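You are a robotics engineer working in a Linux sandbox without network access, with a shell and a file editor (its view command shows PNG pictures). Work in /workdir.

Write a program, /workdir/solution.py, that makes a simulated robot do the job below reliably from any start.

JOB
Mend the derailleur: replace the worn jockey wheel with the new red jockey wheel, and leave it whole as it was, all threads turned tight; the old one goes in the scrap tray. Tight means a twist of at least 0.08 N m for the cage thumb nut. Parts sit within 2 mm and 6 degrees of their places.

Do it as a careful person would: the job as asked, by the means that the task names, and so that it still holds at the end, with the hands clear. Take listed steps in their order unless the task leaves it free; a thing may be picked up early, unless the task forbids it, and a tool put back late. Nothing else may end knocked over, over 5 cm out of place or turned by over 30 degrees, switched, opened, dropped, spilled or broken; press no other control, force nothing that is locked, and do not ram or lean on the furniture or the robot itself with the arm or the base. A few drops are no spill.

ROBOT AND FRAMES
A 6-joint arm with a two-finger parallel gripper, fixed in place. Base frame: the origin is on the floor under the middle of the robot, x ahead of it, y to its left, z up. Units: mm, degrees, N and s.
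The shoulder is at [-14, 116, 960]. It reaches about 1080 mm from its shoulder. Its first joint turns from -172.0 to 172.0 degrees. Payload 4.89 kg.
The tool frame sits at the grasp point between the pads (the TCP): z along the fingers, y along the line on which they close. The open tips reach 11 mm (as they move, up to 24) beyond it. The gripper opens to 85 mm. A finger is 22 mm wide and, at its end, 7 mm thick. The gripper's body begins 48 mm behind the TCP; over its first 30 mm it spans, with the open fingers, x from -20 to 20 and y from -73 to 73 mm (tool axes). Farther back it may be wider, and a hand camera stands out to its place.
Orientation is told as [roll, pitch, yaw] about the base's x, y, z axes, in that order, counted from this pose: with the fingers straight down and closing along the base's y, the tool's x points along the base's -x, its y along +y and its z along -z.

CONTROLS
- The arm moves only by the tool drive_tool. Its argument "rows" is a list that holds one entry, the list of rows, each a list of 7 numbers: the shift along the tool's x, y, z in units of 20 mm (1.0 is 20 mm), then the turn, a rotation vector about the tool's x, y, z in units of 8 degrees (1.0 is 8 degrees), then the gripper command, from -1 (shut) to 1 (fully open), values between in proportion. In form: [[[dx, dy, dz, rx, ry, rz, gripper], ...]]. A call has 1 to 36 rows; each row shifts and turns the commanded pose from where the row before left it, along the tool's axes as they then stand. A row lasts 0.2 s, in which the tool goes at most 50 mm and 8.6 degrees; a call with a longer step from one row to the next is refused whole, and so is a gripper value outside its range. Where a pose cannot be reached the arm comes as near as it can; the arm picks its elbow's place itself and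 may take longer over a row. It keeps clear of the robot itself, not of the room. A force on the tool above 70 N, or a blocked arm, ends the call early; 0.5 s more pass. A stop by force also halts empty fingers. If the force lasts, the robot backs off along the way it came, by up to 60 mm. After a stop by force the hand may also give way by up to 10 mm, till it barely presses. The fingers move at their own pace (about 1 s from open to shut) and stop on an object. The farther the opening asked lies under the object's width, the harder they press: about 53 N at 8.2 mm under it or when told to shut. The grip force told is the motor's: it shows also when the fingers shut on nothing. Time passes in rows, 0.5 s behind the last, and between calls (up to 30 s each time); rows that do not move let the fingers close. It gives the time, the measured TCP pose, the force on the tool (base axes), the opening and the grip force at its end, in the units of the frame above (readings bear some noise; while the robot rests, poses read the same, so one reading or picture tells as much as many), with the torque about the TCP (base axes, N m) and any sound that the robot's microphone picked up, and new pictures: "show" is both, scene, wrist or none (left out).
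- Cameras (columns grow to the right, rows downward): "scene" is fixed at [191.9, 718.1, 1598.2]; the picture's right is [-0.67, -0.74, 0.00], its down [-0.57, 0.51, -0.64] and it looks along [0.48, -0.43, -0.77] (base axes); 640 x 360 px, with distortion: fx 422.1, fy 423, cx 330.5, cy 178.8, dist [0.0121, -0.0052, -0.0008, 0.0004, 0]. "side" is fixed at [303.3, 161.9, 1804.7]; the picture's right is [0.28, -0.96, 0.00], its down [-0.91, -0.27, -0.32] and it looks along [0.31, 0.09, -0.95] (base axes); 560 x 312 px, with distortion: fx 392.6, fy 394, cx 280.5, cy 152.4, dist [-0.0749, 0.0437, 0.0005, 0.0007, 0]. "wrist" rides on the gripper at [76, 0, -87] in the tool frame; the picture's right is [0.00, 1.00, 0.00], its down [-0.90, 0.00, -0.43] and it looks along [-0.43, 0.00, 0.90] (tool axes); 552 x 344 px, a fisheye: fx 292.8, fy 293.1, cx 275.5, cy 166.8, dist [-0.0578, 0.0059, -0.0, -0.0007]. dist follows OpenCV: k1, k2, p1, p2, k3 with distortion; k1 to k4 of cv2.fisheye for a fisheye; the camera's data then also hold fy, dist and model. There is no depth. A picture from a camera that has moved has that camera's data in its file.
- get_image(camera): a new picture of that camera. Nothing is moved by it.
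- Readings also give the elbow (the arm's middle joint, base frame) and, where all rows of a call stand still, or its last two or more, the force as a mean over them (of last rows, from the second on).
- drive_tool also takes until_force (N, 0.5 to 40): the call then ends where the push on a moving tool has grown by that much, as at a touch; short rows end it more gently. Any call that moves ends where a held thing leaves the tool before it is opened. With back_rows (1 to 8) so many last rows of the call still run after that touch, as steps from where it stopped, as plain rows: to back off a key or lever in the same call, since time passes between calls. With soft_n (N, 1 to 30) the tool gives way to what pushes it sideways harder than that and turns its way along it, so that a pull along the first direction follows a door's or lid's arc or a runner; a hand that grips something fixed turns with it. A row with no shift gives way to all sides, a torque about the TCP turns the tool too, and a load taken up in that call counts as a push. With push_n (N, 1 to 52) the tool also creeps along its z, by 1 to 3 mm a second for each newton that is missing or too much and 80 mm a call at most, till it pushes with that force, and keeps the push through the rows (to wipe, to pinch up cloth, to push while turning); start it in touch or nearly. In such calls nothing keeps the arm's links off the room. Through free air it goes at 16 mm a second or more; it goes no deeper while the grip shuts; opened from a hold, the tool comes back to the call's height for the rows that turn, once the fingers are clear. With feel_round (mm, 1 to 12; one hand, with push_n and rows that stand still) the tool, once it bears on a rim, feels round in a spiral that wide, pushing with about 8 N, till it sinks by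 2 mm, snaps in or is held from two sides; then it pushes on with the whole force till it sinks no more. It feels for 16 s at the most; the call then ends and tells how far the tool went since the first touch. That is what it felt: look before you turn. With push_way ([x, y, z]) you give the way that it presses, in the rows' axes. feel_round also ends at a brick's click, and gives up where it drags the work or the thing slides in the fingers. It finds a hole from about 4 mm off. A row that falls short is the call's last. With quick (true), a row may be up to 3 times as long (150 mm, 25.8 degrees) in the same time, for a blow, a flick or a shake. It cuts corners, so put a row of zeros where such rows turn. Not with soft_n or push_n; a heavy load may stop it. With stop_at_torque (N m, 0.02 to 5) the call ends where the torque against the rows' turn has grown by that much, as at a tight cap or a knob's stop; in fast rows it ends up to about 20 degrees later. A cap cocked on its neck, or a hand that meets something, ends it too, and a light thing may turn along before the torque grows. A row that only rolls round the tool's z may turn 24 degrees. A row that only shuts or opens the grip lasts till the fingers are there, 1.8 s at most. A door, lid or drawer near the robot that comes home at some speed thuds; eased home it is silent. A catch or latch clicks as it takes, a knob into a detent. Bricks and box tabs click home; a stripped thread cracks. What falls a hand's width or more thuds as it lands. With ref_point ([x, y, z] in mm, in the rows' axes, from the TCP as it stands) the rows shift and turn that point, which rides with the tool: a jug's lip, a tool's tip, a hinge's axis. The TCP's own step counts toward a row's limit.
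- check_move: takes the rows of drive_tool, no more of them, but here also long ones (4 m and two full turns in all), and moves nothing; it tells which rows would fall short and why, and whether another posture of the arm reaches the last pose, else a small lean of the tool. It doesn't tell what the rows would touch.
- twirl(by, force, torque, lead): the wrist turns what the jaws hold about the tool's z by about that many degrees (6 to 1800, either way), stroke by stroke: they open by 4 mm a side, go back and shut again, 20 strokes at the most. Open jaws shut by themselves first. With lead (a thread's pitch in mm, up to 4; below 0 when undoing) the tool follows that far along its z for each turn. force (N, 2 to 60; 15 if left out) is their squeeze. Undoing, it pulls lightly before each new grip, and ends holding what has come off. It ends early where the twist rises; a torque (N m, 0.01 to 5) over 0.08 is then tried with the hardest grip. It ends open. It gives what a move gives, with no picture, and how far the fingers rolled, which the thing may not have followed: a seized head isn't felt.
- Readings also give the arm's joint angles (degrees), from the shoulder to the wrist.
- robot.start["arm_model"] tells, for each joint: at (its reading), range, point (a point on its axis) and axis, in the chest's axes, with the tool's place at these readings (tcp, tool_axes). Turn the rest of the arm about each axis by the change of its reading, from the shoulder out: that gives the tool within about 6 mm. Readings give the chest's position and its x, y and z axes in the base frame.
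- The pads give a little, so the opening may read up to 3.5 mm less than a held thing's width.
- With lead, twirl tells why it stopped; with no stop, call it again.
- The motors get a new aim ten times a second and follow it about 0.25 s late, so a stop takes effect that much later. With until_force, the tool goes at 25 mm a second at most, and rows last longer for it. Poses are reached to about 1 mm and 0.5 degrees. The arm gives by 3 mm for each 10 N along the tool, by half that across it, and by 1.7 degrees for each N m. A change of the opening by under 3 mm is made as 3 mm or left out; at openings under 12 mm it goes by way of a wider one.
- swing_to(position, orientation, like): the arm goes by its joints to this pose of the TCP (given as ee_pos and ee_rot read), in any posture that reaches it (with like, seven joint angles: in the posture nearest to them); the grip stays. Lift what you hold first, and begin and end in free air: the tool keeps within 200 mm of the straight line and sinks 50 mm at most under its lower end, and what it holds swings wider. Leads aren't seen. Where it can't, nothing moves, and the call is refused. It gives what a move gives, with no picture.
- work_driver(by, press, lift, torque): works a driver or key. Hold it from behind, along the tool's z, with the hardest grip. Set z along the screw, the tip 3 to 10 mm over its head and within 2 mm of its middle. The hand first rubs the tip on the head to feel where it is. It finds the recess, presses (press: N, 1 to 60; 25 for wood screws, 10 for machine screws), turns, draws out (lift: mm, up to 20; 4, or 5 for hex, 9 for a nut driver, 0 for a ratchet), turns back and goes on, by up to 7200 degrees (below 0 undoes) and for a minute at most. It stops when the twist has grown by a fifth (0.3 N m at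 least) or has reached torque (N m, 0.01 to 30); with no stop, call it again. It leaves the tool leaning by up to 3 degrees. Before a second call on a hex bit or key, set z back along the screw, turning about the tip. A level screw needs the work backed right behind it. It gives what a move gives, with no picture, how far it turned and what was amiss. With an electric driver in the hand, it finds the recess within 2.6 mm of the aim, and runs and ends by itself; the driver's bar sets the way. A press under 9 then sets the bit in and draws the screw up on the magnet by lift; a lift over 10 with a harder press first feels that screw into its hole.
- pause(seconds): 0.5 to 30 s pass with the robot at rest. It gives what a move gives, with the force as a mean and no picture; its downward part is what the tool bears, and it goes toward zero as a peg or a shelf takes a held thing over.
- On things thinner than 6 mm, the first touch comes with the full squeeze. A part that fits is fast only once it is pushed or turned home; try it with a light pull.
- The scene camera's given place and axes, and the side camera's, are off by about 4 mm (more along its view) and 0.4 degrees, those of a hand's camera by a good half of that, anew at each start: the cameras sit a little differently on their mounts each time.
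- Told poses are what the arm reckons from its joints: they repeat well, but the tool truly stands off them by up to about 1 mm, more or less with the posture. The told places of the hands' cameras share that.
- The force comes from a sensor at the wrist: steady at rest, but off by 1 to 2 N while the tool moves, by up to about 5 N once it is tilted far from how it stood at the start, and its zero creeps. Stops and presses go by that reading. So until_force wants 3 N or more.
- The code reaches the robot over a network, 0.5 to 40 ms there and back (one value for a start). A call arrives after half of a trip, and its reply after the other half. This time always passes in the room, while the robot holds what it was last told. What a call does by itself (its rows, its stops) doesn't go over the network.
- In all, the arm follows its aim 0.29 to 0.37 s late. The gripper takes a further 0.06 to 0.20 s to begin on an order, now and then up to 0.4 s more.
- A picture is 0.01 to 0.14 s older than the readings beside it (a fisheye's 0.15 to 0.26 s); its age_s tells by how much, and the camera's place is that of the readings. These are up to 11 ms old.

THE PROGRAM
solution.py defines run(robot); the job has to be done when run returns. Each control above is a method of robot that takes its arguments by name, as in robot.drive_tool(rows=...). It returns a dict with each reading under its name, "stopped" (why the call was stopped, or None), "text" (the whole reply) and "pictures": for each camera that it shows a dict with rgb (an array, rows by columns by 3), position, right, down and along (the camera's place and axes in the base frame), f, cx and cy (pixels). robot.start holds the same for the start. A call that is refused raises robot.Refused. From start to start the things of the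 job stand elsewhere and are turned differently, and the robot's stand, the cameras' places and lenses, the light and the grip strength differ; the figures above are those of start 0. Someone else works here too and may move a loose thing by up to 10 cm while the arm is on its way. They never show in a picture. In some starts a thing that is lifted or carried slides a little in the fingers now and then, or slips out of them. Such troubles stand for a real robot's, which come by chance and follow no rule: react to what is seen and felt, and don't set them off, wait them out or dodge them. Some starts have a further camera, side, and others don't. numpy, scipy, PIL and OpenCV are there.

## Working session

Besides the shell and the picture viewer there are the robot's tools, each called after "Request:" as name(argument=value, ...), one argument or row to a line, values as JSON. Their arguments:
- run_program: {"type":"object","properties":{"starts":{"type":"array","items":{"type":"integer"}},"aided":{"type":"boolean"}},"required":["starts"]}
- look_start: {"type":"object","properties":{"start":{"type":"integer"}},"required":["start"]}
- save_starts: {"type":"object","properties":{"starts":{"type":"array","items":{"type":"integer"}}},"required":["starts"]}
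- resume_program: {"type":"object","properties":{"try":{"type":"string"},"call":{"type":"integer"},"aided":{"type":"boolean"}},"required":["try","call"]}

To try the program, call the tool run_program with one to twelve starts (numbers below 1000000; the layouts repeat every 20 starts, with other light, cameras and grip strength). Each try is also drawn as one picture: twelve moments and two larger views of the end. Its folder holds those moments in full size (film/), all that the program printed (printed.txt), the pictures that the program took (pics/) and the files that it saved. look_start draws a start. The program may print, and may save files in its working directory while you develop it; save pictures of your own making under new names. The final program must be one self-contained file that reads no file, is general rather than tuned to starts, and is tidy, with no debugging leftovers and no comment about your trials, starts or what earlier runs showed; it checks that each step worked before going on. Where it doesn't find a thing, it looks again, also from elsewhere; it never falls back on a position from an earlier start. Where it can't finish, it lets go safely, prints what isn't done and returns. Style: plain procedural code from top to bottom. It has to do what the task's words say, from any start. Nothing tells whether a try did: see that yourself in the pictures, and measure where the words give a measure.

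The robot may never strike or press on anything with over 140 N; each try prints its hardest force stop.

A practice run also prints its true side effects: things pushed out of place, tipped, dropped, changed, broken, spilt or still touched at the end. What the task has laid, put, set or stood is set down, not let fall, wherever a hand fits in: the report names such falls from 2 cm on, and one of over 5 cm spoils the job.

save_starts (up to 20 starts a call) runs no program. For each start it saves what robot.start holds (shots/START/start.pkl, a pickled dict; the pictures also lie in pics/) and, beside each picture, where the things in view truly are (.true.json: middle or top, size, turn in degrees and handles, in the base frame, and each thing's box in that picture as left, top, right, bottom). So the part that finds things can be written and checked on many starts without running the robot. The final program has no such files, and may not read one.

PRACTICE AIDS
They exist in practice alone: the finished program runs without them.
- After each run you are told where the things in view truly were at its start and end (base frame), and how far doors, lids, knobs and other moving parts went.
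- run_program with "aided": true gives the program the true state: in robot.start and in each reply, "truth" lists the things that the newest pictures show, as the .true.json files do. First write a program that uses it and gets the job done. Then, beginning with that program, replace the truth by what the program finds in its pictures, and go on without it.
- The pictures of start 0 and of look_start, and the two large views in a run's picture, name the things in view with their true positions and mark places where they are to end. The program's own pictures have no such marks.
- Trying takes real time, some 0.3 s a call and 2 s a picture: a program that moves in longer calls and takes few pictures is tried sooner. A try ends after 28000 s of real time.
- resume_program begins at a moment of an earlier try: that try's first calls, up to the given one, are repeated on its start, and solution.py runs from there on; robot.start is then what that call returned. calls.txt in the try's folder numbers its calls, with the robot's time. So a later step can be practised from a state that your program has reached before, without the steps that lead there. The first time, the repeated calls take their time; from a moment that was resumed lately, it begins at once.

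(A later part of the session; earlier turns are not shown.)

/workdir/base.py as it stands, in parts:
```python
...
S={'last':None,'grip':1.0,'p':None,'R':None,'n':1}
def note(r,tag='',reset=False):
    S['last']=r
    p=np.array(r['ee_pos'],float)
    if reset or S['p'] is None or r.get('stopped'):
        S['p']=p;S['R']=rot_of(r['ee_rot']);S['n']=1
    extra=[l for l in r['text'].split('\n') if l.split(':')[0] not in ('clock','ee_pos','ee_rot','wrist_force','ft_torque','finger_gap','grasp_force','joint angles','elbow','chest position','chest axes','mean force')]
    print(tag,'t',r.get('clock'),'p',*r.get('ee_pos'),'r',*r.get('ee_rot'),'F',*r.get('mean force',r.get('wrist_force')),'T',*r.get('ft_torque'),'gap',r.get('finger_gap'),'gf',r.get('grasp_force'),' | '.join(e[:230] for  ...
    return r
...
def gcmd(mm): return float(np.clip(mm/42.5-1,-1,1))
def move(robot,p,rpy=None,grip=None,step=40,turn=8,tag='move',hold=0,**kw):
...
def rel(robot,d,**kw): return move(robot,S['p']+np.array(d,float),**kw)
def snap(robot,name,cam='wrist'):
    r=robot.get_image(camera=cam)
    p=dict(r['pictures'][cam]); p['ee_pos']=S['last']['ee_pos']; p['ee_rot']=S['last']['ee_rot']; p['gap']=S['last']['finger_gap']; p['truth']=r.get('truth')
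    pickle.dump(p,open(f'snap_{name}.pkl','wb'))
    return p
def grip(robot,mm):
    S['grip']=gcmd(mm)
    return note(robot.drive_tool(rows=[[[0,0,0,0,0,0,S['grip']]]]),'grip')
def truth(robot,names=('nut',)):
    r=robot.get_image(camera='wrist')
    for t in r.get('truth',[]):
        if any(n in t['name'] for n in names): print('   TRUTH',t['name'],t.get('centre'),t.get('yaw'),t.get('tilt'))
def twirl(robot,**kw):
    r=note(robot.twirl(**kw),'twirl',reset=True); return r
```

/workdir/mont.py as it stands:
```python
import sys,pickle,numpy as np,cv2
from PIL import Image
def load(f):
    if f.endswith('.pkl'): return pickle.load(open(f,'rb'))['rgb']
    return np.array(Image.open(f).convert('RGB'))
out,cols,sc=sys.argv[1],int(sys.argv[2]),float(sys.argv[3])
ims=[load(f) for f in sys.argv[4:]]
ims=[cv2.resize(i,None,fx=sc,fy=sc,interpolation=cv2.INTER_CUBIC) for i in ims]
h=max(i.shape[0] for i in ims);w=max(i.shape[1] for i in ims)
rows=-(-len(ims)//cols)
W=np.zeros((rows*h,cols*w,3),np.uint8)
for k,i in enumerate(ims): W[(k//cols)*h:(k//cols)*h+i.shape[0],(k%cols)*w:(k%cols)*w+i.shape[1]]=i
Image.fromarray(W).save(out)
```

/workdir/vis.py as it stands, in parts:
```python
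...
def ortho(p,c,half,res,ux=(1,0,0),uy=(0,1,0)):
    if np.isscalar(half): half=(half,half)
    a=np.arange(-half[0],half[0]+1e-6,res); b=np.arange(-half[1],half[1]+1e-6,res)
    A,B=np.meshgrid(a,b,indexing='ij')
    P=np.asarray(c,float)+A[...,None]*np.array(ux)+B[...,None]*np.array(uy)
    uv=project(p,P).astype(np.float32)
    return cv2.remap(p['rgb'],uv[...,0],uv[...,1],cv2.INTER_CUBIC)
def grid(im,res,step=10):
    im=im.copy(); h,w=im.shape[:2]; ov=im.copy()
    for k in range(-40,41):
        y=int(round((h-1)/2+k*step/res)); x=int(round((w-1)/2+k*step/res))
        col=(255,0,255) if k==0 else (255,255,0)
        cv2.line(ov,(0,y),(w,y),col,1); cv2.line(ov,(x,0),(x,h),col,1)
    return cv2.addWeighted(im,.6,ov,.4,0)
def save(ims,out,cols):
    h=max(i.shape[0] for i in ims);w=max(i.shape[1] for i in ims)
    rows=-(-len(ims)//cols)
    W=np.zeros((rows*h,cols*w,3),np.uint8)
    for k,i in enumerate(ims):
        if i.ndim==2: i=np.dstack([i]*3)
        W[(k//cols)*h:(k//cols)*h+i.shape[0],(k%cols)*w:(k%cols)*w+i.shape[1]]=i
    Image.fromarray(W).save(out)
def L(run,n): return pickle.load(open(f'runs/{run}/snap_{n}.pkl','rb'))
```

```bash
cd /workdir && D=$(ls -d runs/* | tail -1); head -30 $D/printed.txt | cut -c1-330;  python3 mont.py v/m1.png 3 1.1 $D/snap_c{00,01,02,10,3,4}.pkl
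```

```text
 t 0.0 p 302.1 314.5 1066.0 r 0.0 0.0 0.1 F -0.1 0.2 0.0 T -0.02 -0.01 0.0 gap 85.1 gf 0.0 
move t 2.7 p 630.0 312.9 900.3 r 0.0 -0.1 0.1 F 0.0 0.0 0.1 T -0.03 -0.03 -0.02 gap 30.3 gf 0.1 joints allow a turn about the tool's z of: [150.0, -190.0]
move t 4.2 p 630.3 313.0 844.6 r 0.0 -0.1 0.2 F 0.0 0.0 0.2 T 0.01 -0.05 0.0 gap 30.3 gf 0.1 joints allow a turn about the tool's z of: [150.0, -190.0]
twirl t 68.1 p 629.5 313.7 847.2 r -0.4 -0.2 170.2 F -0.15 0.23 -0.15 T -0.03 -0.03 0.0 gap 28.9 gf 0.1 fingers rolled: -711.0 | strokes: 6
   TRUTH cage thumb nut [630.0, 387.0, 824.0] -90.0 0
   TRUTH cage thumb nut [630.0, 313.0, 826.0] -99.0 0
twirl t 132.4 p 629.7 313.8 850.1 r 0.0 -0.5 170.2 F 0.07 0.18 -0.25 T -0.02 0.02 0.01 gap 28.9 gf 0.1 fingers rolled: -720.0 | strokes: 5
   TRUTH cage thumb nut [630.0, 387.0, 824.0] -90.0 0
   TRUTH cage thumb nut [630.0, 313.0, 827.0] -100.0 0
twirl t 196.3 p 630.2 313.9 851.8 r 0.8 -0.6 169.9 F 0.31 0.07 -0.05 T -0.01 0.0 -0.03 gap 28.9 gf 0.0 fingers rolled: -720.0 | strokes: 5
   TRUTH cage thumb nut [630.0, 387.0, 824.0] -90.0 0
   TRUTH cage thumb nut [630.0, 313.0, 829.0] -101.0 0
twirl t 214.3 p 630.2 314.0 857.0 r 0.8 -0.6 169.9 F 0.1 0.3 -0.2 T -0.03 0.01 -0.03 gap 18.9 gf 52.4 fingers rolled: -180.0 | strokes: 2 | stopped: it has come off its thread and is still held
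   TRUTH cage thumb nut [630.0, 387.0, 824.0] -90.0 0
   TRUTH cage thumb nut [630.0, 313.0, 834.0] 79.0 2
move t 216.6 p 630.7 314.7 872.3 r 0.8 -0.6 169.9 F 0.5 0.1 -0.1 T -0.03 0.07 -0.02 gap 18.9 gf 23.2 joints allow a turn about the tool's z of: [320.0, -20.0]
   TRUTH cage thumb nut [630.0, 387.0, 824.0] -90.0 0
   TRUTH cage thumb nut [631.0, 314.0, 849.0] 79.0 2
move t 219.5 p 630.3 314.6 872.4 r 0.2 0.2 85.0 F 0.2 0.1 0.0 T -0.02 0.03 -0.02 gap 18.9 gf 22.8 joints allow a turn about the tool's z of: [240.0, -100.0]
move t 222.4 p 630.5 314.5 872.5 r -0.1 0.1 0.2 F 0.1 0.0 -0.5 T 0.01 0.01 0.0 gap 18.9 gf 23.2 joints allow a turn about the tool's z of: [150.0, -190.0]
move t 223.7 p 519.7 312.5 872.6 r -0.1 0.1 0.3 F 0.3 0.3 -0.2 T -0.03 0.05 0.0 gap 18.9 gf 23.2 joints allow a turn about the tool's z of: [150.0, -190.0]
move t 225.0 p 520.7 312.7 789.7 r -0.1 0.1 0.3 F 0.1 0.0 0.5 T 0.01 0.01 0.01 gap 18.9 gf 23.5 joints allow a turn about the tool's z of: [150.0, -190.0]
move t 227.6 p 520.2 312.6 782.0 r -0.1 0.1 0.3 F 0.3 -0.1 0.5 T 0.01 0.03 0.0 gap 18.9 gf 22.8 joints allow a turn about the tool's z of: [150.0, -190.0] | stopped in row 10: the force on the tool changed by as much as was asked; the commanded pose now lies on the row's line, as far along as the tool got
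grip t 228.9 p 520.2 312.6 782.0 r -0.1 0.1 0.3 F 0.28 -0.03 0.48 T -0.01 0.05 0.0 gap 30.0 gf 0.1 joints allow a turn about the tool's z of: [150.0, -190.0]
move t 229.8 p 520.3 312.5 801.7 r -0.1 0.1 0.3 F 0.2 -0.1 -0.1 T 0.0 0.04 -0.02 gap 30.0 gf 0.1 joints allow a turn about the tool's z of: [150.0, -190.0]
   TRUTH cage thumb nut [630.0, 387.0, 824.0] -90.0 0
   TRUTH cage thumb nut [520.0, 312.0, 759.0] -91.0 0
move t 231.1 p 519.8 312.4 900.2 r -0.1 0.0 -0.2 F 0.3 0.1 -0.2 T -0.03 0.03 -0.03 gap 30.0 gf 0.1 joints allow a turn about the tool's z of: [150.0, -190.0]
move t 232.6 p 630.0 386.6 900.0 r -0.1 0.1 -0.3 F 0.6 -0.2 -0.3 T 0.04 0.08 -0.03 gap 30.0 gf 0.0 joints allow a turn about the tool's z of: [150.0, -190.0]
move t 234.1 p 630.1 386.5 844.6 r 0.0 0.0 -0.3 F 0.0 0.0 0.1 T 0.0 -0.01 0.01 gap 30.0 gf 0.0 joints allow a turn about the tool's z of: [150.0, -190.0]
```

View /workdir/v/m1.png

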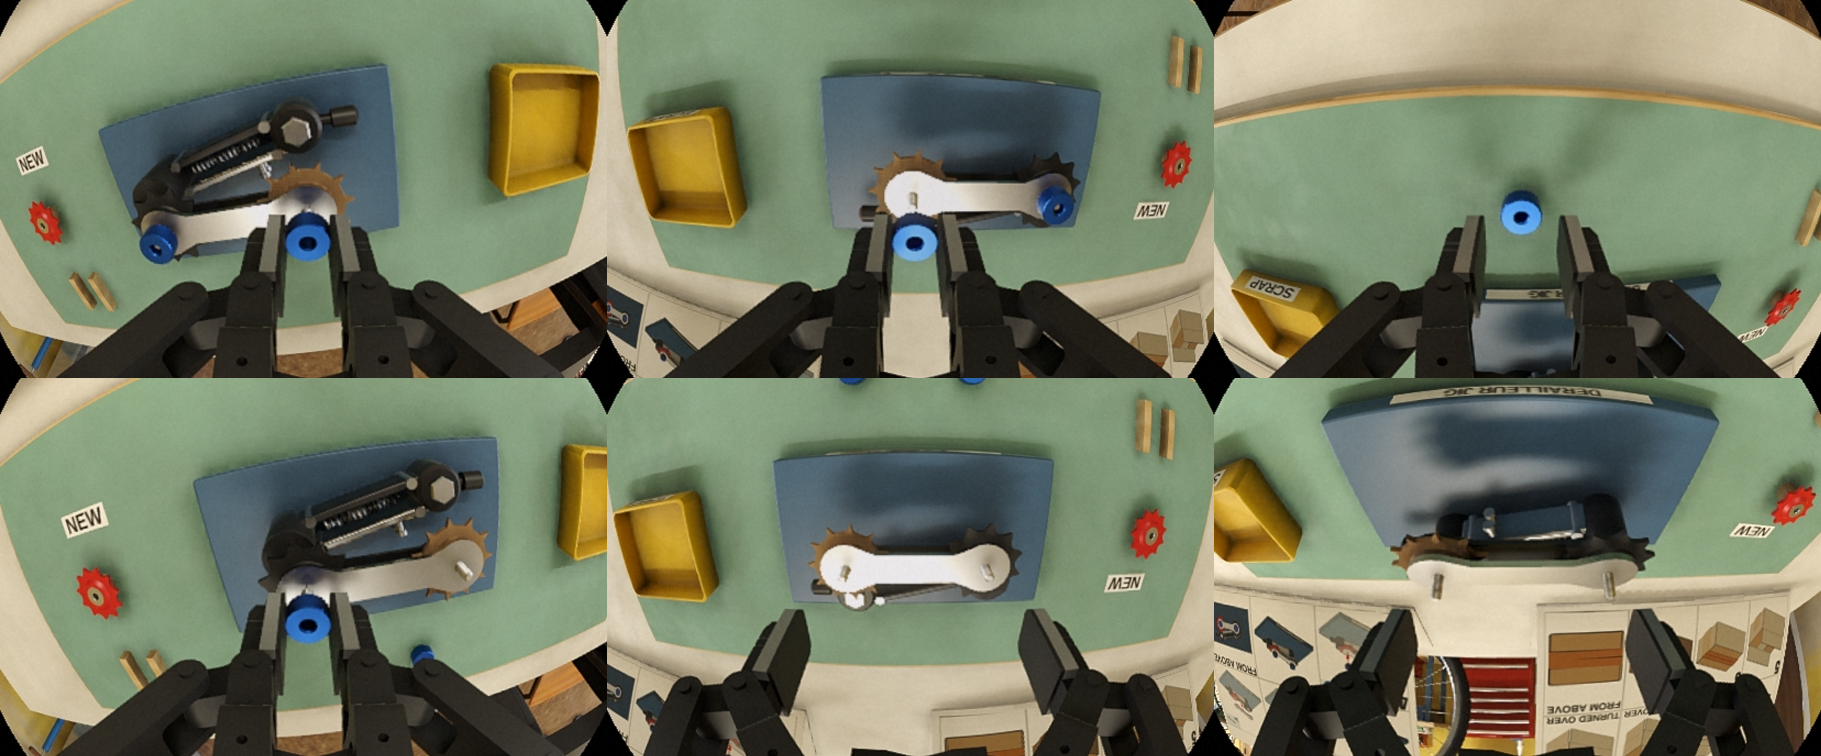

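```bash
cd /workdir && sed -i "s/'chest axes','mean force')/'chest axes','mean force',\"joints allow a turn about the tool's z of\")/" base.py && cat base.py > solution.py; cat >> solution.py <<'E'
def run(robot):
    note(robot.start)
    move(robot,[630,350,880],90,grip=30)
    move(robot,[630,350,845],90,step=15); snap(robot,'d0')
    move(robot,[630,350,836.5],90,step=2,until_force=4)
    grip(robot,10); snap(robot,'d1')
    rel(robot,[0,0,20],step=2); snap(robot,'d2'); truth(robot,('plate',))
    rel(robot,[0,0,10])
    move(robot,[532,550,S['p'][2]],90)
    move(robot,[532,550,797],90); snap(robot,'d3')
    move(robot,[532,550,780],90,step=1,until_force=3)
    grip(robot,30)
    rel(robot,[0,0,30]); snap(robot,'d4'); truth(robot,('plate',))
    move(robot,[532,550,880],90)
    move(robot,[630,313,880],0,grip=58); snap(robot,'d5')
    move(robot,[630,313,840],0,step=15)
    move(robot,[630,313,827.5],0,step=2,until_force=4)
    grip(robot,40); snap(robot,'d6')
    rel(robot,[0,0,30],step=2); snap(robot,'d7'); truth(robot,('worn',))
    move(robot,[635,125,860],0)
    move(robot,[635,125,790],0); snap(robot,'d8')
    move(robot,[635,125,765],0,step=1,until_force=3)
    grip(robot,54)
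    rel(robot,[0,0,40]); snap(robot,'d9'); truth(robot,('worn',))
    move(robot,[635,125,880],0)
    move(robot,[620,330,880],0,grip=85)
    move(robot,[620,330,850],[0,-35,0]); snap(robot,'d10')
    move(robot,[625,550,880],0,grip=58)
    move(robot,[625,550,800],0)
    move(robot,[625,550,785.5],0,step=2,until_force=4)
    grip(robot,40); snap(robot,'d11')
    move(robot,[625,550,870],0)
    move(robot,[630,313,870],0)
    move(robot,[630,313,853],0,step=5); snap(robot,'d12'); truth(robot,('red',))
E
```

```text
(no output)
```

Request:
resume_program(
  try="005_start0",
  call=53,
  aided=true,
)

```text
start 0: the program ran to its end; ended at 527 s after 50 calls; force stops 0; side effects: dr new is still touched; picture: runs/006_start0/film.png
truly, at the start (base frame, mm): black jockey wheel middle [630.0, 387.0, 810.0], turned -90.0 degrees; red jockey wheel middle [625.0, 550.0, 768.0], turned -90.0 degrees; cage plate middle [630.0, 350.0, 815.0], turned -90.0 degrees; cage thumb nut middle [630.0, 387.0, 824.0], turned -90.0 degrees; cage thumb nut middle [630.0, 313.0, 824.0], turned -90.0 degrees; worn jockey wheel middle [630.0, 313.0, 810.0], turned -90.0 degrees; scrap top [635.0, 125.0, 756.0], turned -90.0 degrees; derailleur board middle [615.0, 350.0, 754.0], turned -90.0 degrees
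truly, at the end (base frame, mm): black jockey wheel middle [630.0, 387.0, 810.0], turned -90.0 degrees; red jockey wheel middle [629.0, 312.0, 836.0], turned -90.0 degrees; cage plate middle [533.0, 550.0, 765.0], turned -90.0 degrees; cage thumb nut middle [520.0, 386.0, 759.0], turned -87.0 degrees; cage thumb nut middle [520.0, 312.0, 759.0], turned -91.0 degrees; worn jockey wheel middle [635.0, 124.0, 760.0], turned -90.0 degrees; scrap top [635.0, 125.0, 756.0], turned -90.0 degrees; derailleur in its jig middle [630.0, 350.0, 790.0], turned -90.0 degrees; derailleur board middle [615.0, 350.0, 754.0], turned -90.0 degrees; scrap tray middle [635.0, 125.0, 766.0], turned -90.0 degrees; carton leaflet middle [939.0, 580.0, 873.0], turned -90.0 degrees; derailleur leaflet middle [926.0, 4.0, 873.0], turned -96.0 degrees
.9 r 0.0 0.0 89.9 F 0.3 -0.1 0.3 T 0.0 0.04 0.01 gap 30.0 gf 0.1 
   TRUTH cage plate [533.0, 550.0, 765.0] -90.0 0
move t 489.7 p 531.9 549.8 880.3 r 0.0 0.0 89.9 F 0.0 -0.2 0.7 T 0.02 0.01 0.0 gap 30.0 gf 0.1 
move t 492.8 p 629.8 313.1 880.5 r 0.0 0.0 0.1 F 0.1 0.5 0.2 T -0.08 0.03 -0.01 gap 58.1 gf 0.1 
move t 494.1 p 630.1 313.3 840.9 r 0.0 0.0 0.1 F 0.1 0.1 0.7 T -0.03 0.02 0.0 gap 58.1 gf 0.1 
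move t 496.2 p 630.5 313.4 827.5 r 0.0 0.0 0.1 F -0.2 0.3 0.3 T -0.05 -0.02 0.02 gap 58.1 gf 0.2 
grip t 498.1 p 630.5 313.4 827.6 r 0.0 0.0 0.1 F 0.04 0.27 0.57 T -0.03 0.0 0.03 gap 45.5 gf 30.3 
move t 501.8 p 629.9 313.2 857.5 r 0.0 0.0 0.1 F 0.1 0.0 0.1 T 0.0 0.03 -0.02 gap 45.5 gf 29.7 
   TRUTH worn jockey wheel [630.0, 312.0, 840.0] -90.0 0
move t 503.6 p 634.9 125.3 860.8 r 0.0 0.0 0.1 F -0.2 0.3 0.4 T -0.04 -0.02 -0.01 gap 45.5 gf 30.3 
move t 504.7 p 635.2 125.0 790.8 r 0.0 0.0 0.1 F 0.2 0.0 0.6 T -0.02 0.03 0.0 gap 45.5 gf 30.6 
move t 508.4 p 635.3 125.0 777.7 r 0.0 0.0 0.1 F -0.1 0.2 0.8 T -0.02 -0.06 0.0 gap 45.5 gf 30.0 stopped in row 16: the force on the tool changed by as much as was asked; the commanded pose now lies on the row's line, as far along as the tool got
grip t 509.6 p 635.3 125.0 777.7 r 0.0 0.0 0.1 F -0.16 0.22 0.88 T -0.06 -0.07 -0.02 gap 54.8 gf 0.1 
move t 510.5 p 634.6 125.4 817.5 r 0.0 0.0 0.1 F 0.2 0.1 0.3 T -0.01 0.02 0.0 gap 54.8 gf 0.1 
   TRUTH worn jockey wheel [635.0, 124.0, 760.0] -90.0 0
move t 511.7 p 635.0 125.4 880.3 r 0.0 -0.1 0.1 F 0.0 -0.2 0.5 T 0.04 0.03 -0.03 gap 54.8 gf 0.0 
move t 513.6 p 619.6 330.1 879.0 r -0.1 0.0 0.1 F 0.1 0.5 0.4 T -0.07 0.01 -0.01 gap 85.1 gf 0.1 
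move t 515.3 p 620.5 330.5 850.7 r -0.4 -34.9 0.3 F 1.0 0.2 0.8 T -0.06 0.15 0.01 gap 85.1 gf 0.1 
move t 517.2 p 625.6 549.8 878.8 r -0.2 -0.2 -0.2 F -0.4 0.1 0.6 T -0.01 -0.08 0.0 gap 58.5 gf 0.1 
move t 518.3 p 625.5 549.4 799.3 r 0.0 -0.2 -0.2 F 0.0 0.0 0.0 T 0.01 0.01 -0.01 gap 58.5 gf 0.1 
move t 520.5 p 625.4 549.6 784.7 r 0.0 -0.3 -0.2 F -0.1 0.1 0.7 T 0.0 -0.01 0.02 gap 58.5 gf 0.0 
grip t 521.8 p 625.4 549.7 784.9 r 0.0 -0.3 -0.2 F 0.05 0.41 1.0 T 0.0 -0.02 0.01 gap 45.5 gf 30.6 
move t 523.1 p 625.4 549.8 869.7 r 0.0 -0.3 -0.2 F 0.0 -0.2 0.4 T 0.02 -0.01 -0.01 gap 45.5 gf 29.7 
move t 525.0 p 629.5 312.4 869.8 r -0.1 0.0 -0.1 F -0.3 0.2 0.9 T -0.03 -0.05 0.0 gap 45.5 gf 29.4 
move t 526.5 p 629.3 312.5 853.0 r -0.1 0.0 -0.1 F -0.5 0.1 0.6 T -0.02 -0.07 0.04 gap 45.5 gf 29.8 
   TRUTH red jockey wheel [629.0, 312.0, 836.0] -90.0 0
```

```bash
cd /workdir && D=$(ls -d runs/* | tail -1); echo $D; head -22 $D/printed.txt | cut -c1-150;  python3 mont.py v/m1.png 3 1.1 $D/snap_d{1,2,3,4,5,6,7,8,9,10,11,12}.pkl
```

```text
runs/006_start0
 t 468.2 p 629.8 349.9 880.3 r 0.3 0.0 -0.1 F 0.3 0.1 0.0 T 0.0 0.04 -0.02 gap 85.1 gf 0.0 
move t 471.3 p 629.7 349.9 880.1 r 0.0 0.0 90.0 F -0.1 0.1 0.6 T -0.02 -0.03 0.0 gap 30.0 gf 0.0 
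move t 472.6 p 629.9 350.0 844.7 r 0.1 0.0 89.9 F 0.0 0.3 0.6 T -0.06 -0.01 0.01 gap 30.0 gf 0.1 
move t 474.3 p 629.8 350.1 836.7 r 0.0 0.0 89.9 F 0.1 0.2 0.7 T -0.02 0.04 0.01 gap 30.0 gf 0.0 
grip t 476.5 p 629.8 350.1 836.7 r 0.0 0.0 89.9 F 0.16 0.11 0.91 T 0.0 0.05 0.01 gap 15.9 gf 30.8 
move t 479.2 p 630.3 349.5 856.0 r 0.0 0.0 89.9 F 0.0 0.2 0.3 T -0.04 -0.02 -0.01 gap 15.9 gf 30.8 
   TRUTH cage plate [631.0, 349.0, 835.0] -90.0 0
move t 480.1 p 630.0 349.8 866.0 r 0.0 0.0 89.9 F -0.2 -0.2 0.2 T 0.0 -0.03 -0.02 gap 15.9 gf 31.1 
move t 482.0 p 532.3 550.3 866.0 r 0.0 0.0 89.9 F -0.2 0.0 0.3 T 0.02 -0.03 -0.01 gap 15.9 gf 31.0 
move t 483.1 p 532.3 550.3 796.8 r 0.0 0.0 89.9 F 0.3 -0.1 0.7 T 0.02 0.03 -0.01 gap 15.9 gf 31.1 
move t 486.4 p 532.4 550.3 786.7 r 0.1 0.0 89.9 F -0.3 0.1 0.9 T -0.02 -0.06 -0.01 gap 15.9 gf 31.2 stopped in row 14: the force on the tool changed b
grip t 487.7 p 532.4 550.3 786.7 r 0.1 0.0 89.9 F -0.09 0.17 0.66 T -0.03 -0.07 0.0 gap 30.0 gf 0.1 
move t 488.5 p 532.1 549.7 816.9 r 0.0 0.0 89.9 F 0.3 -0.1 0.3 T 0.0 0.04 0.01 gap 30.0 gf 0.1 
   TRUTH cage plate [533.0, 550.0, 765.0] -90.0 0
move t 489.7 p 531.9 549.8 880.3 r 0.0 0.0 89.9 F 0.0 -0.2 0.7 T 0.02 0.01 0.0 gap 30.0 gf 0.1 
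move t 492.8 p 629.8 313.1 880.5 r 0.0 0.0 0.1 F 0.1 0.5 0.2 T -0.08 0.03 -0.01 gap 58.1 gf 0.1 
move t 494.1 p 630.1 313.3 840.9 r 0.0 0.0 0.1 F 0.1 0.1 0.7 T -0.03 0.02 0.0 gap 58.1 gf 0.1 
move t 496.2 p 630.5 313.4 827.5 r 0.0 0.0 0.1 F -0.2 0.3 0.3 T -0.05 -0.02 0.02 gap 58.1 gf 0.2 
grip t 498.1 p 630.5 313.4 827.6 r 0.0 0.0 0.1 F 0.04 0.27 0.57 T -0.03 0.0 0.03 gap 45.5 gf 30.3 
move t 501.8 p 629.9 313.2 857.5 r 0.0 0.0 0.1 F 0.1 0.0 0.1 T 0.0 0.03 -0.02 gap 45.5 gf 29.7 
   TRUTH worn jockey wheel [630.0, 312.0, 840.0] -90.0 0
move t 503.6 p 634.9 125.3 860.8 r 0.0 0.0 0.1 F -0.2 0.3 0.4 T -0.04 -0.02 -0.01 gap 45.5 gf 30.3 
```

View /workdir/v/m1.png

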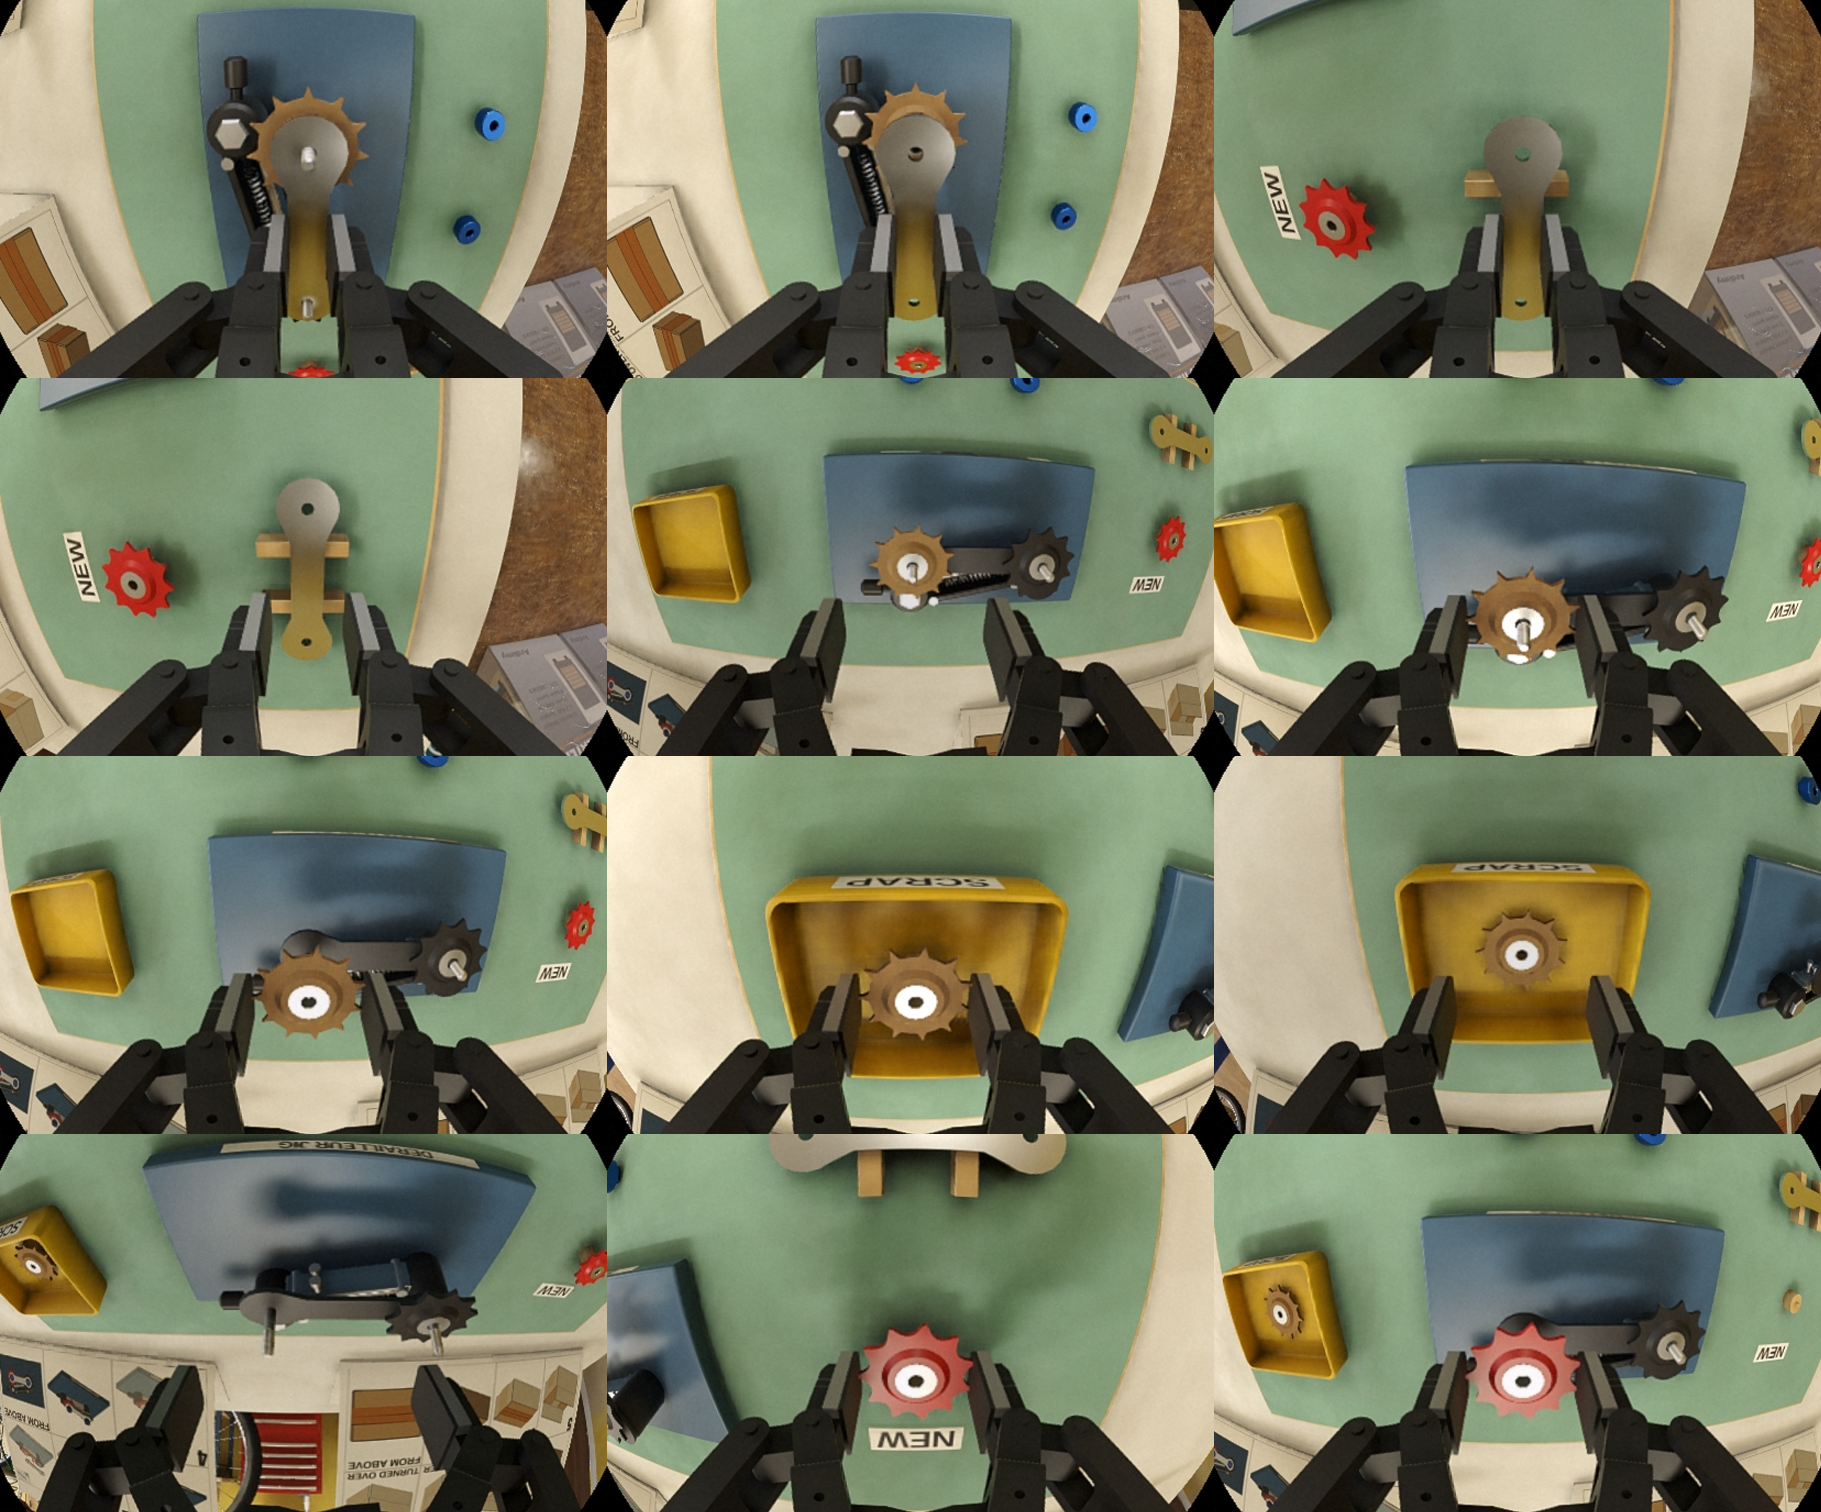

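```bash
cd /workdir && tail -3 runs/006_start0/calls.txt; cat base.py > solution.py; cat >> solution.py <<'E'
def run(robot):
    note(robot.start); S['grip']=gcmd(40)
    for dx,dy in ((0,0),(1,0),(1.7,0),(2.5,0),(0,1.3),(0,2)):
        print('OFFSET',dx,dy)
        move(robot,[630+dx,313+dy,856],0,step=5)
        move(robot,[630+dx,313+dy,853],0,step=1)
        move(robot,[630+dx,313+dy,836],0,step=1,until_force=4)
        truth(robot,('red',))
        if S['last']['ee_pos'][2]>845:
            r=note(robot.drive_tool(rows=[[[0,0,0,0,0,0,S['grip']]]*3],push_n=6,feel_round=3),'feel',reset=True)
            truth(robot,('red',))
        rel(robot,[0,0,856-S['p'][2]],step=4)
    move(robot,[630,313,853],0,step=1)
    move(robot,[630,313,824],0,step=1,until_force=5)
    grip(robot,56)
    rel(robot,[0,0,30],step=10); snap(robot,'e0'); truth(robot,('red',))
    move(robot,[630,313,880],0)
    move(robot,[532.6,550,880],90,grip=30)
    move(robot,[532.6,550,797],90)
    move(robot,[532.6,550,786.8],90,step=2,until_force=4)
    grip(robot,10)
    move(robot,[532.6,550,870],90)
    move(robot,[630,350,870],90)
    move(robot,[630,350,853],90,step=5); snap(robot,'e1'); truth(robot,('plate',))
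    move(robot,[630,350,832],90,step=1,until_force=5); truth(robot,('plate',))
E
```

```text
101 526.5 s drive_tool
102 526.5 s get_image
103 526.6 s get_image
```

Request:
resume_program(
  try="006_start0",
  call=101,
  aided=true,
)

```text
start 0: the program ran to its end; ended at 613 s after 56 calls; force stops 0; side effects: dr plate is still touched; picture: runs/007_start0/film.png
truly, at the start (base frame, mm): black jockey wheel middle [630.0, 387.0, 810.0], turned -90.0 degrees; red jockey wheel middle [625.0, 550.0, 768.0], turned -90.0 degrees; cage plate middle [630.0, 350.0, 815.0], turned -90.0 degrees; cage thumb nut middle [630.0, 387.0, 824.0], turned -90.0 degrees; cage thumb nut middle [630.0, 313.0, 824.0], turned -90.0 degrees; worn jockey wheel middle [630.0, 313.0, 810.0], turned -90.0 degrees; scrap top [635.0, 125.0, 756.0], turned -90.0 degrees; derailleur board middle [615.0, 350.0, 754.0], turned -90.0 degrees
truly, at the end (base frame, mm): black jockey wheel middle [630.0, 387.0, 810.0], turned -90.0 degrees; red jockey wheel middle [630.0, 313.0, 810.0], turned -90.0 degrees; cage plate middle [631.0, 351.0, 817.0], turned -90.0 degrees; cage thumb nut middle [520.0, 386.0, 759.0], turned -87.0 degrees; cage thumb nut middle [520.0, 312.0, 759.0], turned -91.0 degrees; worn jockey wheel middle [635.0, 124.0, 760.0], turned -90.0 degrees; scrap top [635.0, 125.0, 756.0], turned -90.0 degrees; derailleur in its jig middle [630.0, 350.0, 790.0], turned -90.0 degrees; derailleur board middle [615.0, 350.0, 754.0], turned -90.0 degrees; scrap tray middle [635.0, 125.0, 766.0], turned -90.0 degrees; carton leaflet middle [939.0, 580.0, 873.0], turned -90.0 degrees; derailleur leaflet middle [926.0, 4.0, 873.0], turned -96.0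 degrees
ve t 581.3 p 629.6 315.1 848.5 r -0.1 0.0 -0.1 F -0.2 -0.2 1.1 T 0.03 -0.05 0.02 gap 45.5 gf 30.2 stopped in row 8: the force on the tool changed by as much as was asked; the commanded pose now lies on the row's line, as far along as the tool got
   TRUTH red jockey wheel [629.0, 314.0, 832.0] -90.0 0
feel t 585.7 p 630.1 313.3 836.6 r -0.1 0.0 -0.1 F -0.97 -0.38 4.86 T -0.03 -0.03 0.03 gap 45.5 gf 30.3 the tool went since the first touch: [0.4, -1.6, -12.1] | stopped in row 3: it sank and bears again, or is held from two sides; the commanded pose is now the measured one
   TRUTH red jockey wheel [629.0, 313.0, 820.0] -90.0 0
move t 587.4 p 630.0 313.5 855.7 r -0.1 0.0 -0.1 F -0.1 -0.3 0.1 T 0.05 -0.02 0.0 gap 45.5 gf 29.9 
move t 588.7 p 630.1 313.3 852.9 r -0.1 0.0 -0.1 F -0.3 -0.4 0.5 T 0.06 -0.05 -0.01 gap 45.5 gf 30.5 
move t 593.3 p 630.4 313.3 836.7 r -0.1 0.0 -0.1 F 0.5 0.2 1.4 T -0.01 0.04 0.01 gap 45.5 gf 30.6 stopped in row 21: the force on the tool changed by as much as was asked; the commanded pose now lies on the row's line, as far along as the tool got
grip t 594.4 p 630.3 313.3 836.6 r -0.1 0.0 -0.1 F 0.13 -0.13 0.93 T 0.05 -0.02 0.01 gap 55.5 gf 0.1 
move t 595.7 p 630.2 313.5 866.8 r -0.1 0.0 -0.1 F -0.3 0.1 0.3 T -0.01 -0.05 -0.02 gap 55.5 gf 0.1 
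   TRUTH red jockey wheel [630.0, 313.0, 810.0] -90.0 0
move t 596.6 p 629.4 312.9 879.1 r -0.1 0.0 -0.1 F -0.2 0.2 0.2 T -0.03 -0.02 -0.01 gap 55.5 gf 0.1 
move t 599.7 p 532.6 549.4 879.4 r 0.2 0.0 90.0 F -0.3 -0.4 0.2 T 0.08 -0.05 0.01 gap 29.6 gf 0.0 
move t 601.0 p 532.7 549.9 796.9 r 0.2 -0.1 90.0 F 0.1 0.0 0.3 T -0.03 0.01 0.0 gap 29.6 gf 0.1 
move t 602.9 p 532.7 549.7 787.6 r 0.1 -0.1 90.0 F -0.1 -0.4 1.8 T 0.04 -0.01 0.01 gap 29.6 gf 0.0 
grip t 604.4 p 533.0 550.1 788.4 r -0.1 -0.1 90.0 F 0.38 -0.68 3.15 T -0.03 -0.06 0.01 gap 15.9 gf 28.7 
move t 605.7 p 532.3 549.8 869.9 r -0.1 -0.1 90.0 F -0.3 0.0 0.2 T 0.0 -0.05 -0.01 gap 15.9 gf 28.6 
move t 607.6 p 630.4 349.9 870.4 r -0.1 -0.1 90.0 F -0.1 -0.1 0.3 T 0.01 -0.02 0.0 gap 15.9 gf 29.0 
move t 609.1 p 630.3 350.3 852.5 r -0.1 -0.1 90.0 F 0.1 -0.2 0.6 T 0.02 -0.02 0.01 gap 15.9 gf 29.1 
   TRUTH cage plate [631.0, 351.0, 830.0] -90.0 0
move t 612.9 p 630.1 350.1 840.2 r -0.1 -0.1 90.0 F -0.1 -0.1 1.3 T -0.01 -0.06 0.01 gap 15.9 gf 29.2 stopped in row 16: the force on the tool changed by as much as was asked; the commanded pose now lies on the row's line, as far along as the tool got
   TRUTH cage plate [631.0, 351.0, 817.0] -90.0 0
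```

```bash
cd /workdir && D=$(ls -d runs/* | tail -1); echo $D; head -42 $D/printed.txt | cut -c1-260 | sed 's/stopped in row \([0-9]*\): the force.*/TOUCH \1/'; tail -2 $D/calls.txt
```

```text
runs/007_start0
 t 526.5 p 629.3 312.3 853.1 r -0.1 0.0 -0.1 F -0.5 0.1 0.6 T -0.02 -0.07 0.04 gap 45.5 gf 29.9 
OFFSET 0 0
move t 527.4 p 630.2 313.2 856.1 r -0.1 0.0 -0.1 F -0.3 0.1 0.3 T -0.01 -0.05 -0.01 gap 45.5 gf 30.2 
move t 528.9 p 630.0 313.1 853.0 r -0.1 0.0 -0.1 F -0.3 0.1 0.6 T -0.02 -0.05 0.0 gap 45.5 gf 29.7 
move t 533.2 p 630.2 313.1 836.8 r -0.1 0.0 -0.1 F -0.1 0.1 1.0 T -0.02 -0.02 0.01 gap 45.5 gf 29.6 
   TRUTH red jockey wheel [630.0, 312.0, 820.0] -90.0 0
move t 534.9 p 630.1 313.1 856.6 r -0.1 0.0 -0.1 F -0.1 0.0 0.3 T 0.0 -0.02 0.0 gap 45.5 gf 29.9 
OFFSET 1 0
move t 535.8 p 631.6 313.3 856.6 r -0.1 0.0 -0.1 F -0.5 0.0 0.2 T 0.0 -0.08 0.0 gap 45.5 gf 30.1 
move t 537.3 p 631.5 313.1 853.5 r -0.1 0.0 -0.1 F -0.3 0.2 0.2 T -0.02 -0.05 0.02 gap 45.5 gf 30.1 
move t 541.6 p 631.3 313.0 837.1 r -0.1 0.0 -0.1 F -0.3 0.2 0.2 T -0.01 -0.05 0.03 gap 45.5 gf 30.4 
   TRUTH red jockey wheel [631.0, 312.0, 821.0] -90.0 0
move t 543.3 p 631.4 313.2 857.2 r -0.1 0.0 -0.1 F -0.3 -0.1 0.0 T 0.01 -0.04 0.0 gap 45.5 gf 29.7 
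OFFSET 1.7 0
move t 544.2 p 632.8 313.4 857.3 r -0.1 0.0 -0.1 F -0.2 -0.4 0.3 T 0.05 -0.04 0.0 gap 45.5 gf 30.4 
move t 545.6 p 632.6 313.2 853.5 r -0.1 0.0 -0.1 F -0.3 -0.1 0.4 T 0.03 -0.04 0.0 gap 45.5 gf 30.1 
move t 548.0 p 632.4 313.1 848.9 r -0.1 0.0 -0.1 F -0.2 -0.1 0.8 T 0.01 -0.07 0.01 gap 45.5 gf 30.2 TOUCH 9
   TRUTH red jockey wheel [632.0, 312.0, 832.0] -90.0 0
feel t 553.3 p 630.2 313.0 837.1 r -0.1 0.0 -0.1 F -0.51 0.11 4.9 T -0.01 -0.1 0.01 gap 45.5 gf 29.7 the tool went since the first touch: [-2.2, -0.2, -12.0] | stopped in row 3: it sank and bears again, or is held from two sides; the commanded pose is now the 
   TRUTH red jockey wheel [629.0, 312.0, 820.0] -90.0 0
move t 555.0 p 629.9 312.8 855.7 r -0.1 0.0 -0.1 F -0.4 0.2 0.0 T -0.04 -0.05 0.01 gap 45.5 gf 29.9 
OFFSET 2.5 0
move t 555.9 p 632.8 313.1 855.9 r -0.1 0.0 -0.1 F -0.5 0.0 -0.1 T 0.01 -0.09 0.0 gap 45.5 gf 29.5 
move t 557.2 p 632.8 313.0 853.1 r -0.1 0.0 -0.1 F -0.1 0.0 0.5 T -0.01 -0.03 -0.01 gap 45.5 gf 30.2 
move t 559.4 p 632.7 313.1 848.7 r -0.1 0.0 -0.1 F -0.2 0.0 1.0 T 0.02 -0.07 0.0 gap 45.5 gf 29.8 TOUCH 9
   TRUTH red jockey wheel [632.0, 312.0, 832.0] -90.0 0
feel t 564.5 p 630.4 313.9 836.9 r -0.1 0.0 -0.1 F -0.53 -0.31 5.04 T 0.03 -0.07 0.02 gap 45.5 gf 30.1 the tool went since the first touch: [-2.3, 0.7, -12.0] | stopped in row 3: it sank and bears again, or is held from two sides; the commanded pose is now the
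   TRUTH red jockey wheel [630.0, 313.0, 820.0] -90.0 0
move t 566.3 p 630.1 313.6 855.5 r -0.1 0.0 -0.1 F 0.0 0.2 0.4 T -0.02 -0.02 -0.02 gap 45.5 gf 30.2 
OFFSET 0 1.3
move t 567.2 p 630.1 313.6 855.6 r -0.1 0.0 -0.1 F -0.2 0.2 0.5 T -0.03 -0.04 -0.02 gap 45.5 gf 30.1 
move t 568.4 p 629.9 315.2 853.3 r -0.1 0.0 -0.1 F -0.2 -0.1 0.3 T 0.02 -0.03 0.01 gap 45.5 gf 30.3 
move t 570.6 p 630.0 315.0 848.7 r -0.1 0.0 -0.1 F 0.1 0.1 1.0 T -0.01 -0.03 0.01 gap 45.5 gf 30.0 TOUCH 8
   TRUTH red jockey wheel [629.0, 314.0, 832.0] -90.0 0
feel t 575.1 p 630.4 313.8 836.9 r -0.1 0.0 -0.1 F -0.58 -0.29 4.8 T -0.03 -0.07 0.01 gap 45.5 gf 30.2 the tool went since the first touch: [0.3, -1.2, -12.0] | stopped in row 3: it sank and bears again, or is held from two sides; the commanded pose is now the
   TRUTH red jockey wheel [629.0, 313.0, 820.0] -90.0 0
move t 576.8 p 629.9 313.4 855.3 r -0.1 0.0 -0.1 F -0.2 0.1 0.1 T -0.03 -0.05 -0.02 gap 45.5 gf 30.4 
OFFSET 0 2
move t 577.7 p 629.7 315.1 856.1 r -0.1 0.0 -0.1 F 0.0 0.1 0.1 T -0.02 0.01 -0.02 gap 45.5 gf 30.1 
move t 579.1 p 629.8 315.2 853.2 r -0.1 0.0 -0.1 F -0.2 0.0 0.4 T -0.01 -0.04 0.01 gap 45.5 gf 30.0 
move t 581.3 p 629.6 315.1 848.5 r -0.1 0.0 -0.1 F -0.2 -0.2 1.1 T 0.03 -0.05 0.02 gap 45.5 gf 30.2 TOUCH 8
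   TRUTH red jockey wheel [629.0, 314.0, 832.0] -90.0 0
156 612.9 s drive_tool
157 612.9 s get_image
```

```bash
cd /workdir && python3 - <<'E'
from vis import *
r=0.08
p=L('006_start0','d10')
ims=[grid(ortho(p,[630,316.5,815],(22,22),r,ux=(0,0,-1)),r,5),grid(ortho(p,[630,390.5,815],(22,22),r,ux=(0,0,-1)),r,5),
grid(ortho(L('007_start0','e0'),[630,316.5,814],(22,22),r),r,5)]
save(ims,'v/o1.png',3)
E
```

```text
(no output)
```

View /workdir/v/o1.png

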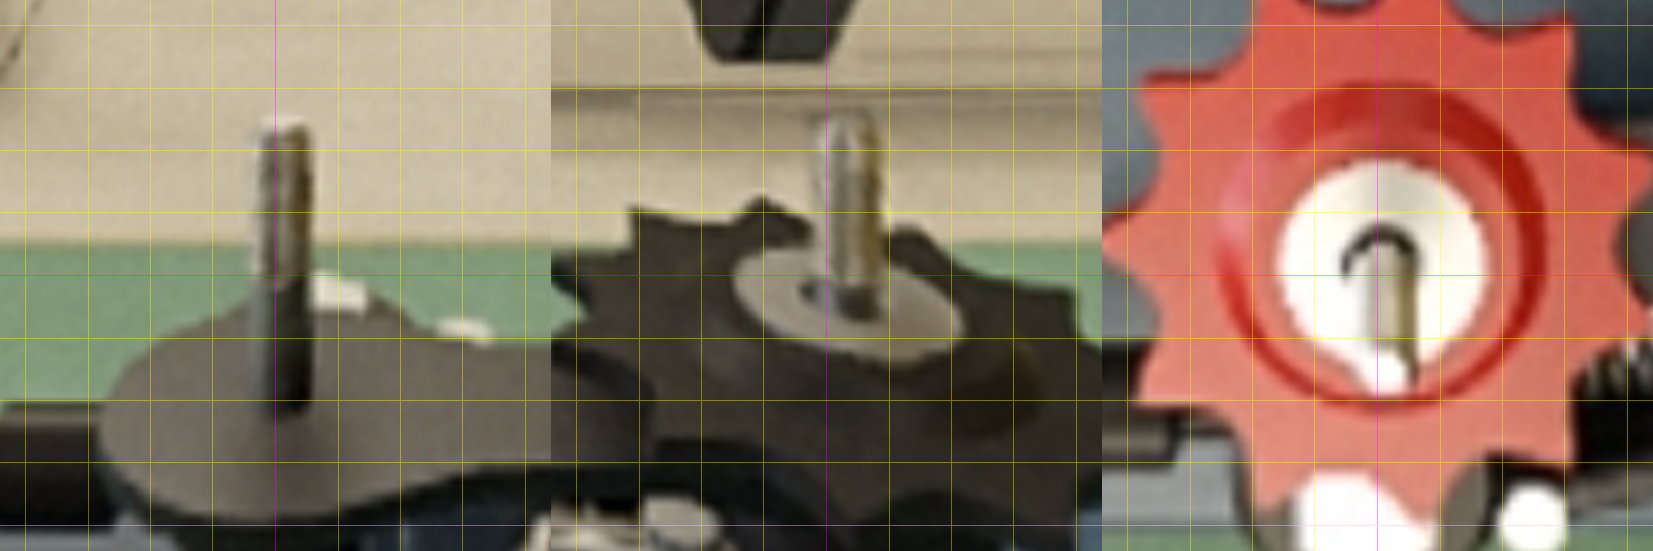

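```bash
cd /workdir && cat base.py > solution.py; cat >> solution.py <<'E'
def run(robot):
    note(robot.start); S['grip']=gcmd(10)
    r=note(robot.drive_tool(rows=[[[0,0,0,0,0,0,S['grip']]]*3],push_n=6,feel_round=1.5),'feel',reset=True)
    truth(robot,('plate',))
    grip(robot,30)
    rel(robot,[0,0,30],step=10); truth(robot,('plate',))
    grip(robot,0)
    move(robot,[630,350,846],90,step=10)
    move(robot,[630,350,836],90,step=0.5,until_force=4)
    move(robot,[630,350,880],90)
    for k,(y0,y) in enumerate(((312.4,313),(386.4,387))):
        move(robot,[520,y0,880],0,grip=30)
        move(robot,[520,y0,790],0)
        move(robot,[520,y0,780],0,step=2,until_force=4)
        grip(robot,14); snap(robot,f'f{k}0')
        move(robot,[520,y0,870],0)
        move(robot,[630+k*1.2,y,870],0)
        move(robot,[630+k*1.2,y,859],0,step=4); truth(robot)
        move(robot,[630+k*1.2,y,843],0,step=1,until_force=4); truth(robot)
        if S['last']['ee_pos'][2]>853:
            r=note(robot.drive_tool(rows=[[[0,0,0,0,0,0,S['grip']]]*3],push_n=5,feel_round=3),'feel',reset=True)
            truth(robot)
        for i in range(6):
            r=twirl(robot,by=1800,force=20,lead=0.8,torque=0.15)
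            truth(robot)
            if 'stopped' in r['text']: break
        S['grip']=gcmd(30)
        rel(robot,[0,0,40],step=10)
        move(robot,S['p'],S['last']['ee_rot'][2]/2);move(robot,S['p'],0)
        snap(robot,f'f{k}1')
E
```

```text
(no output)
```

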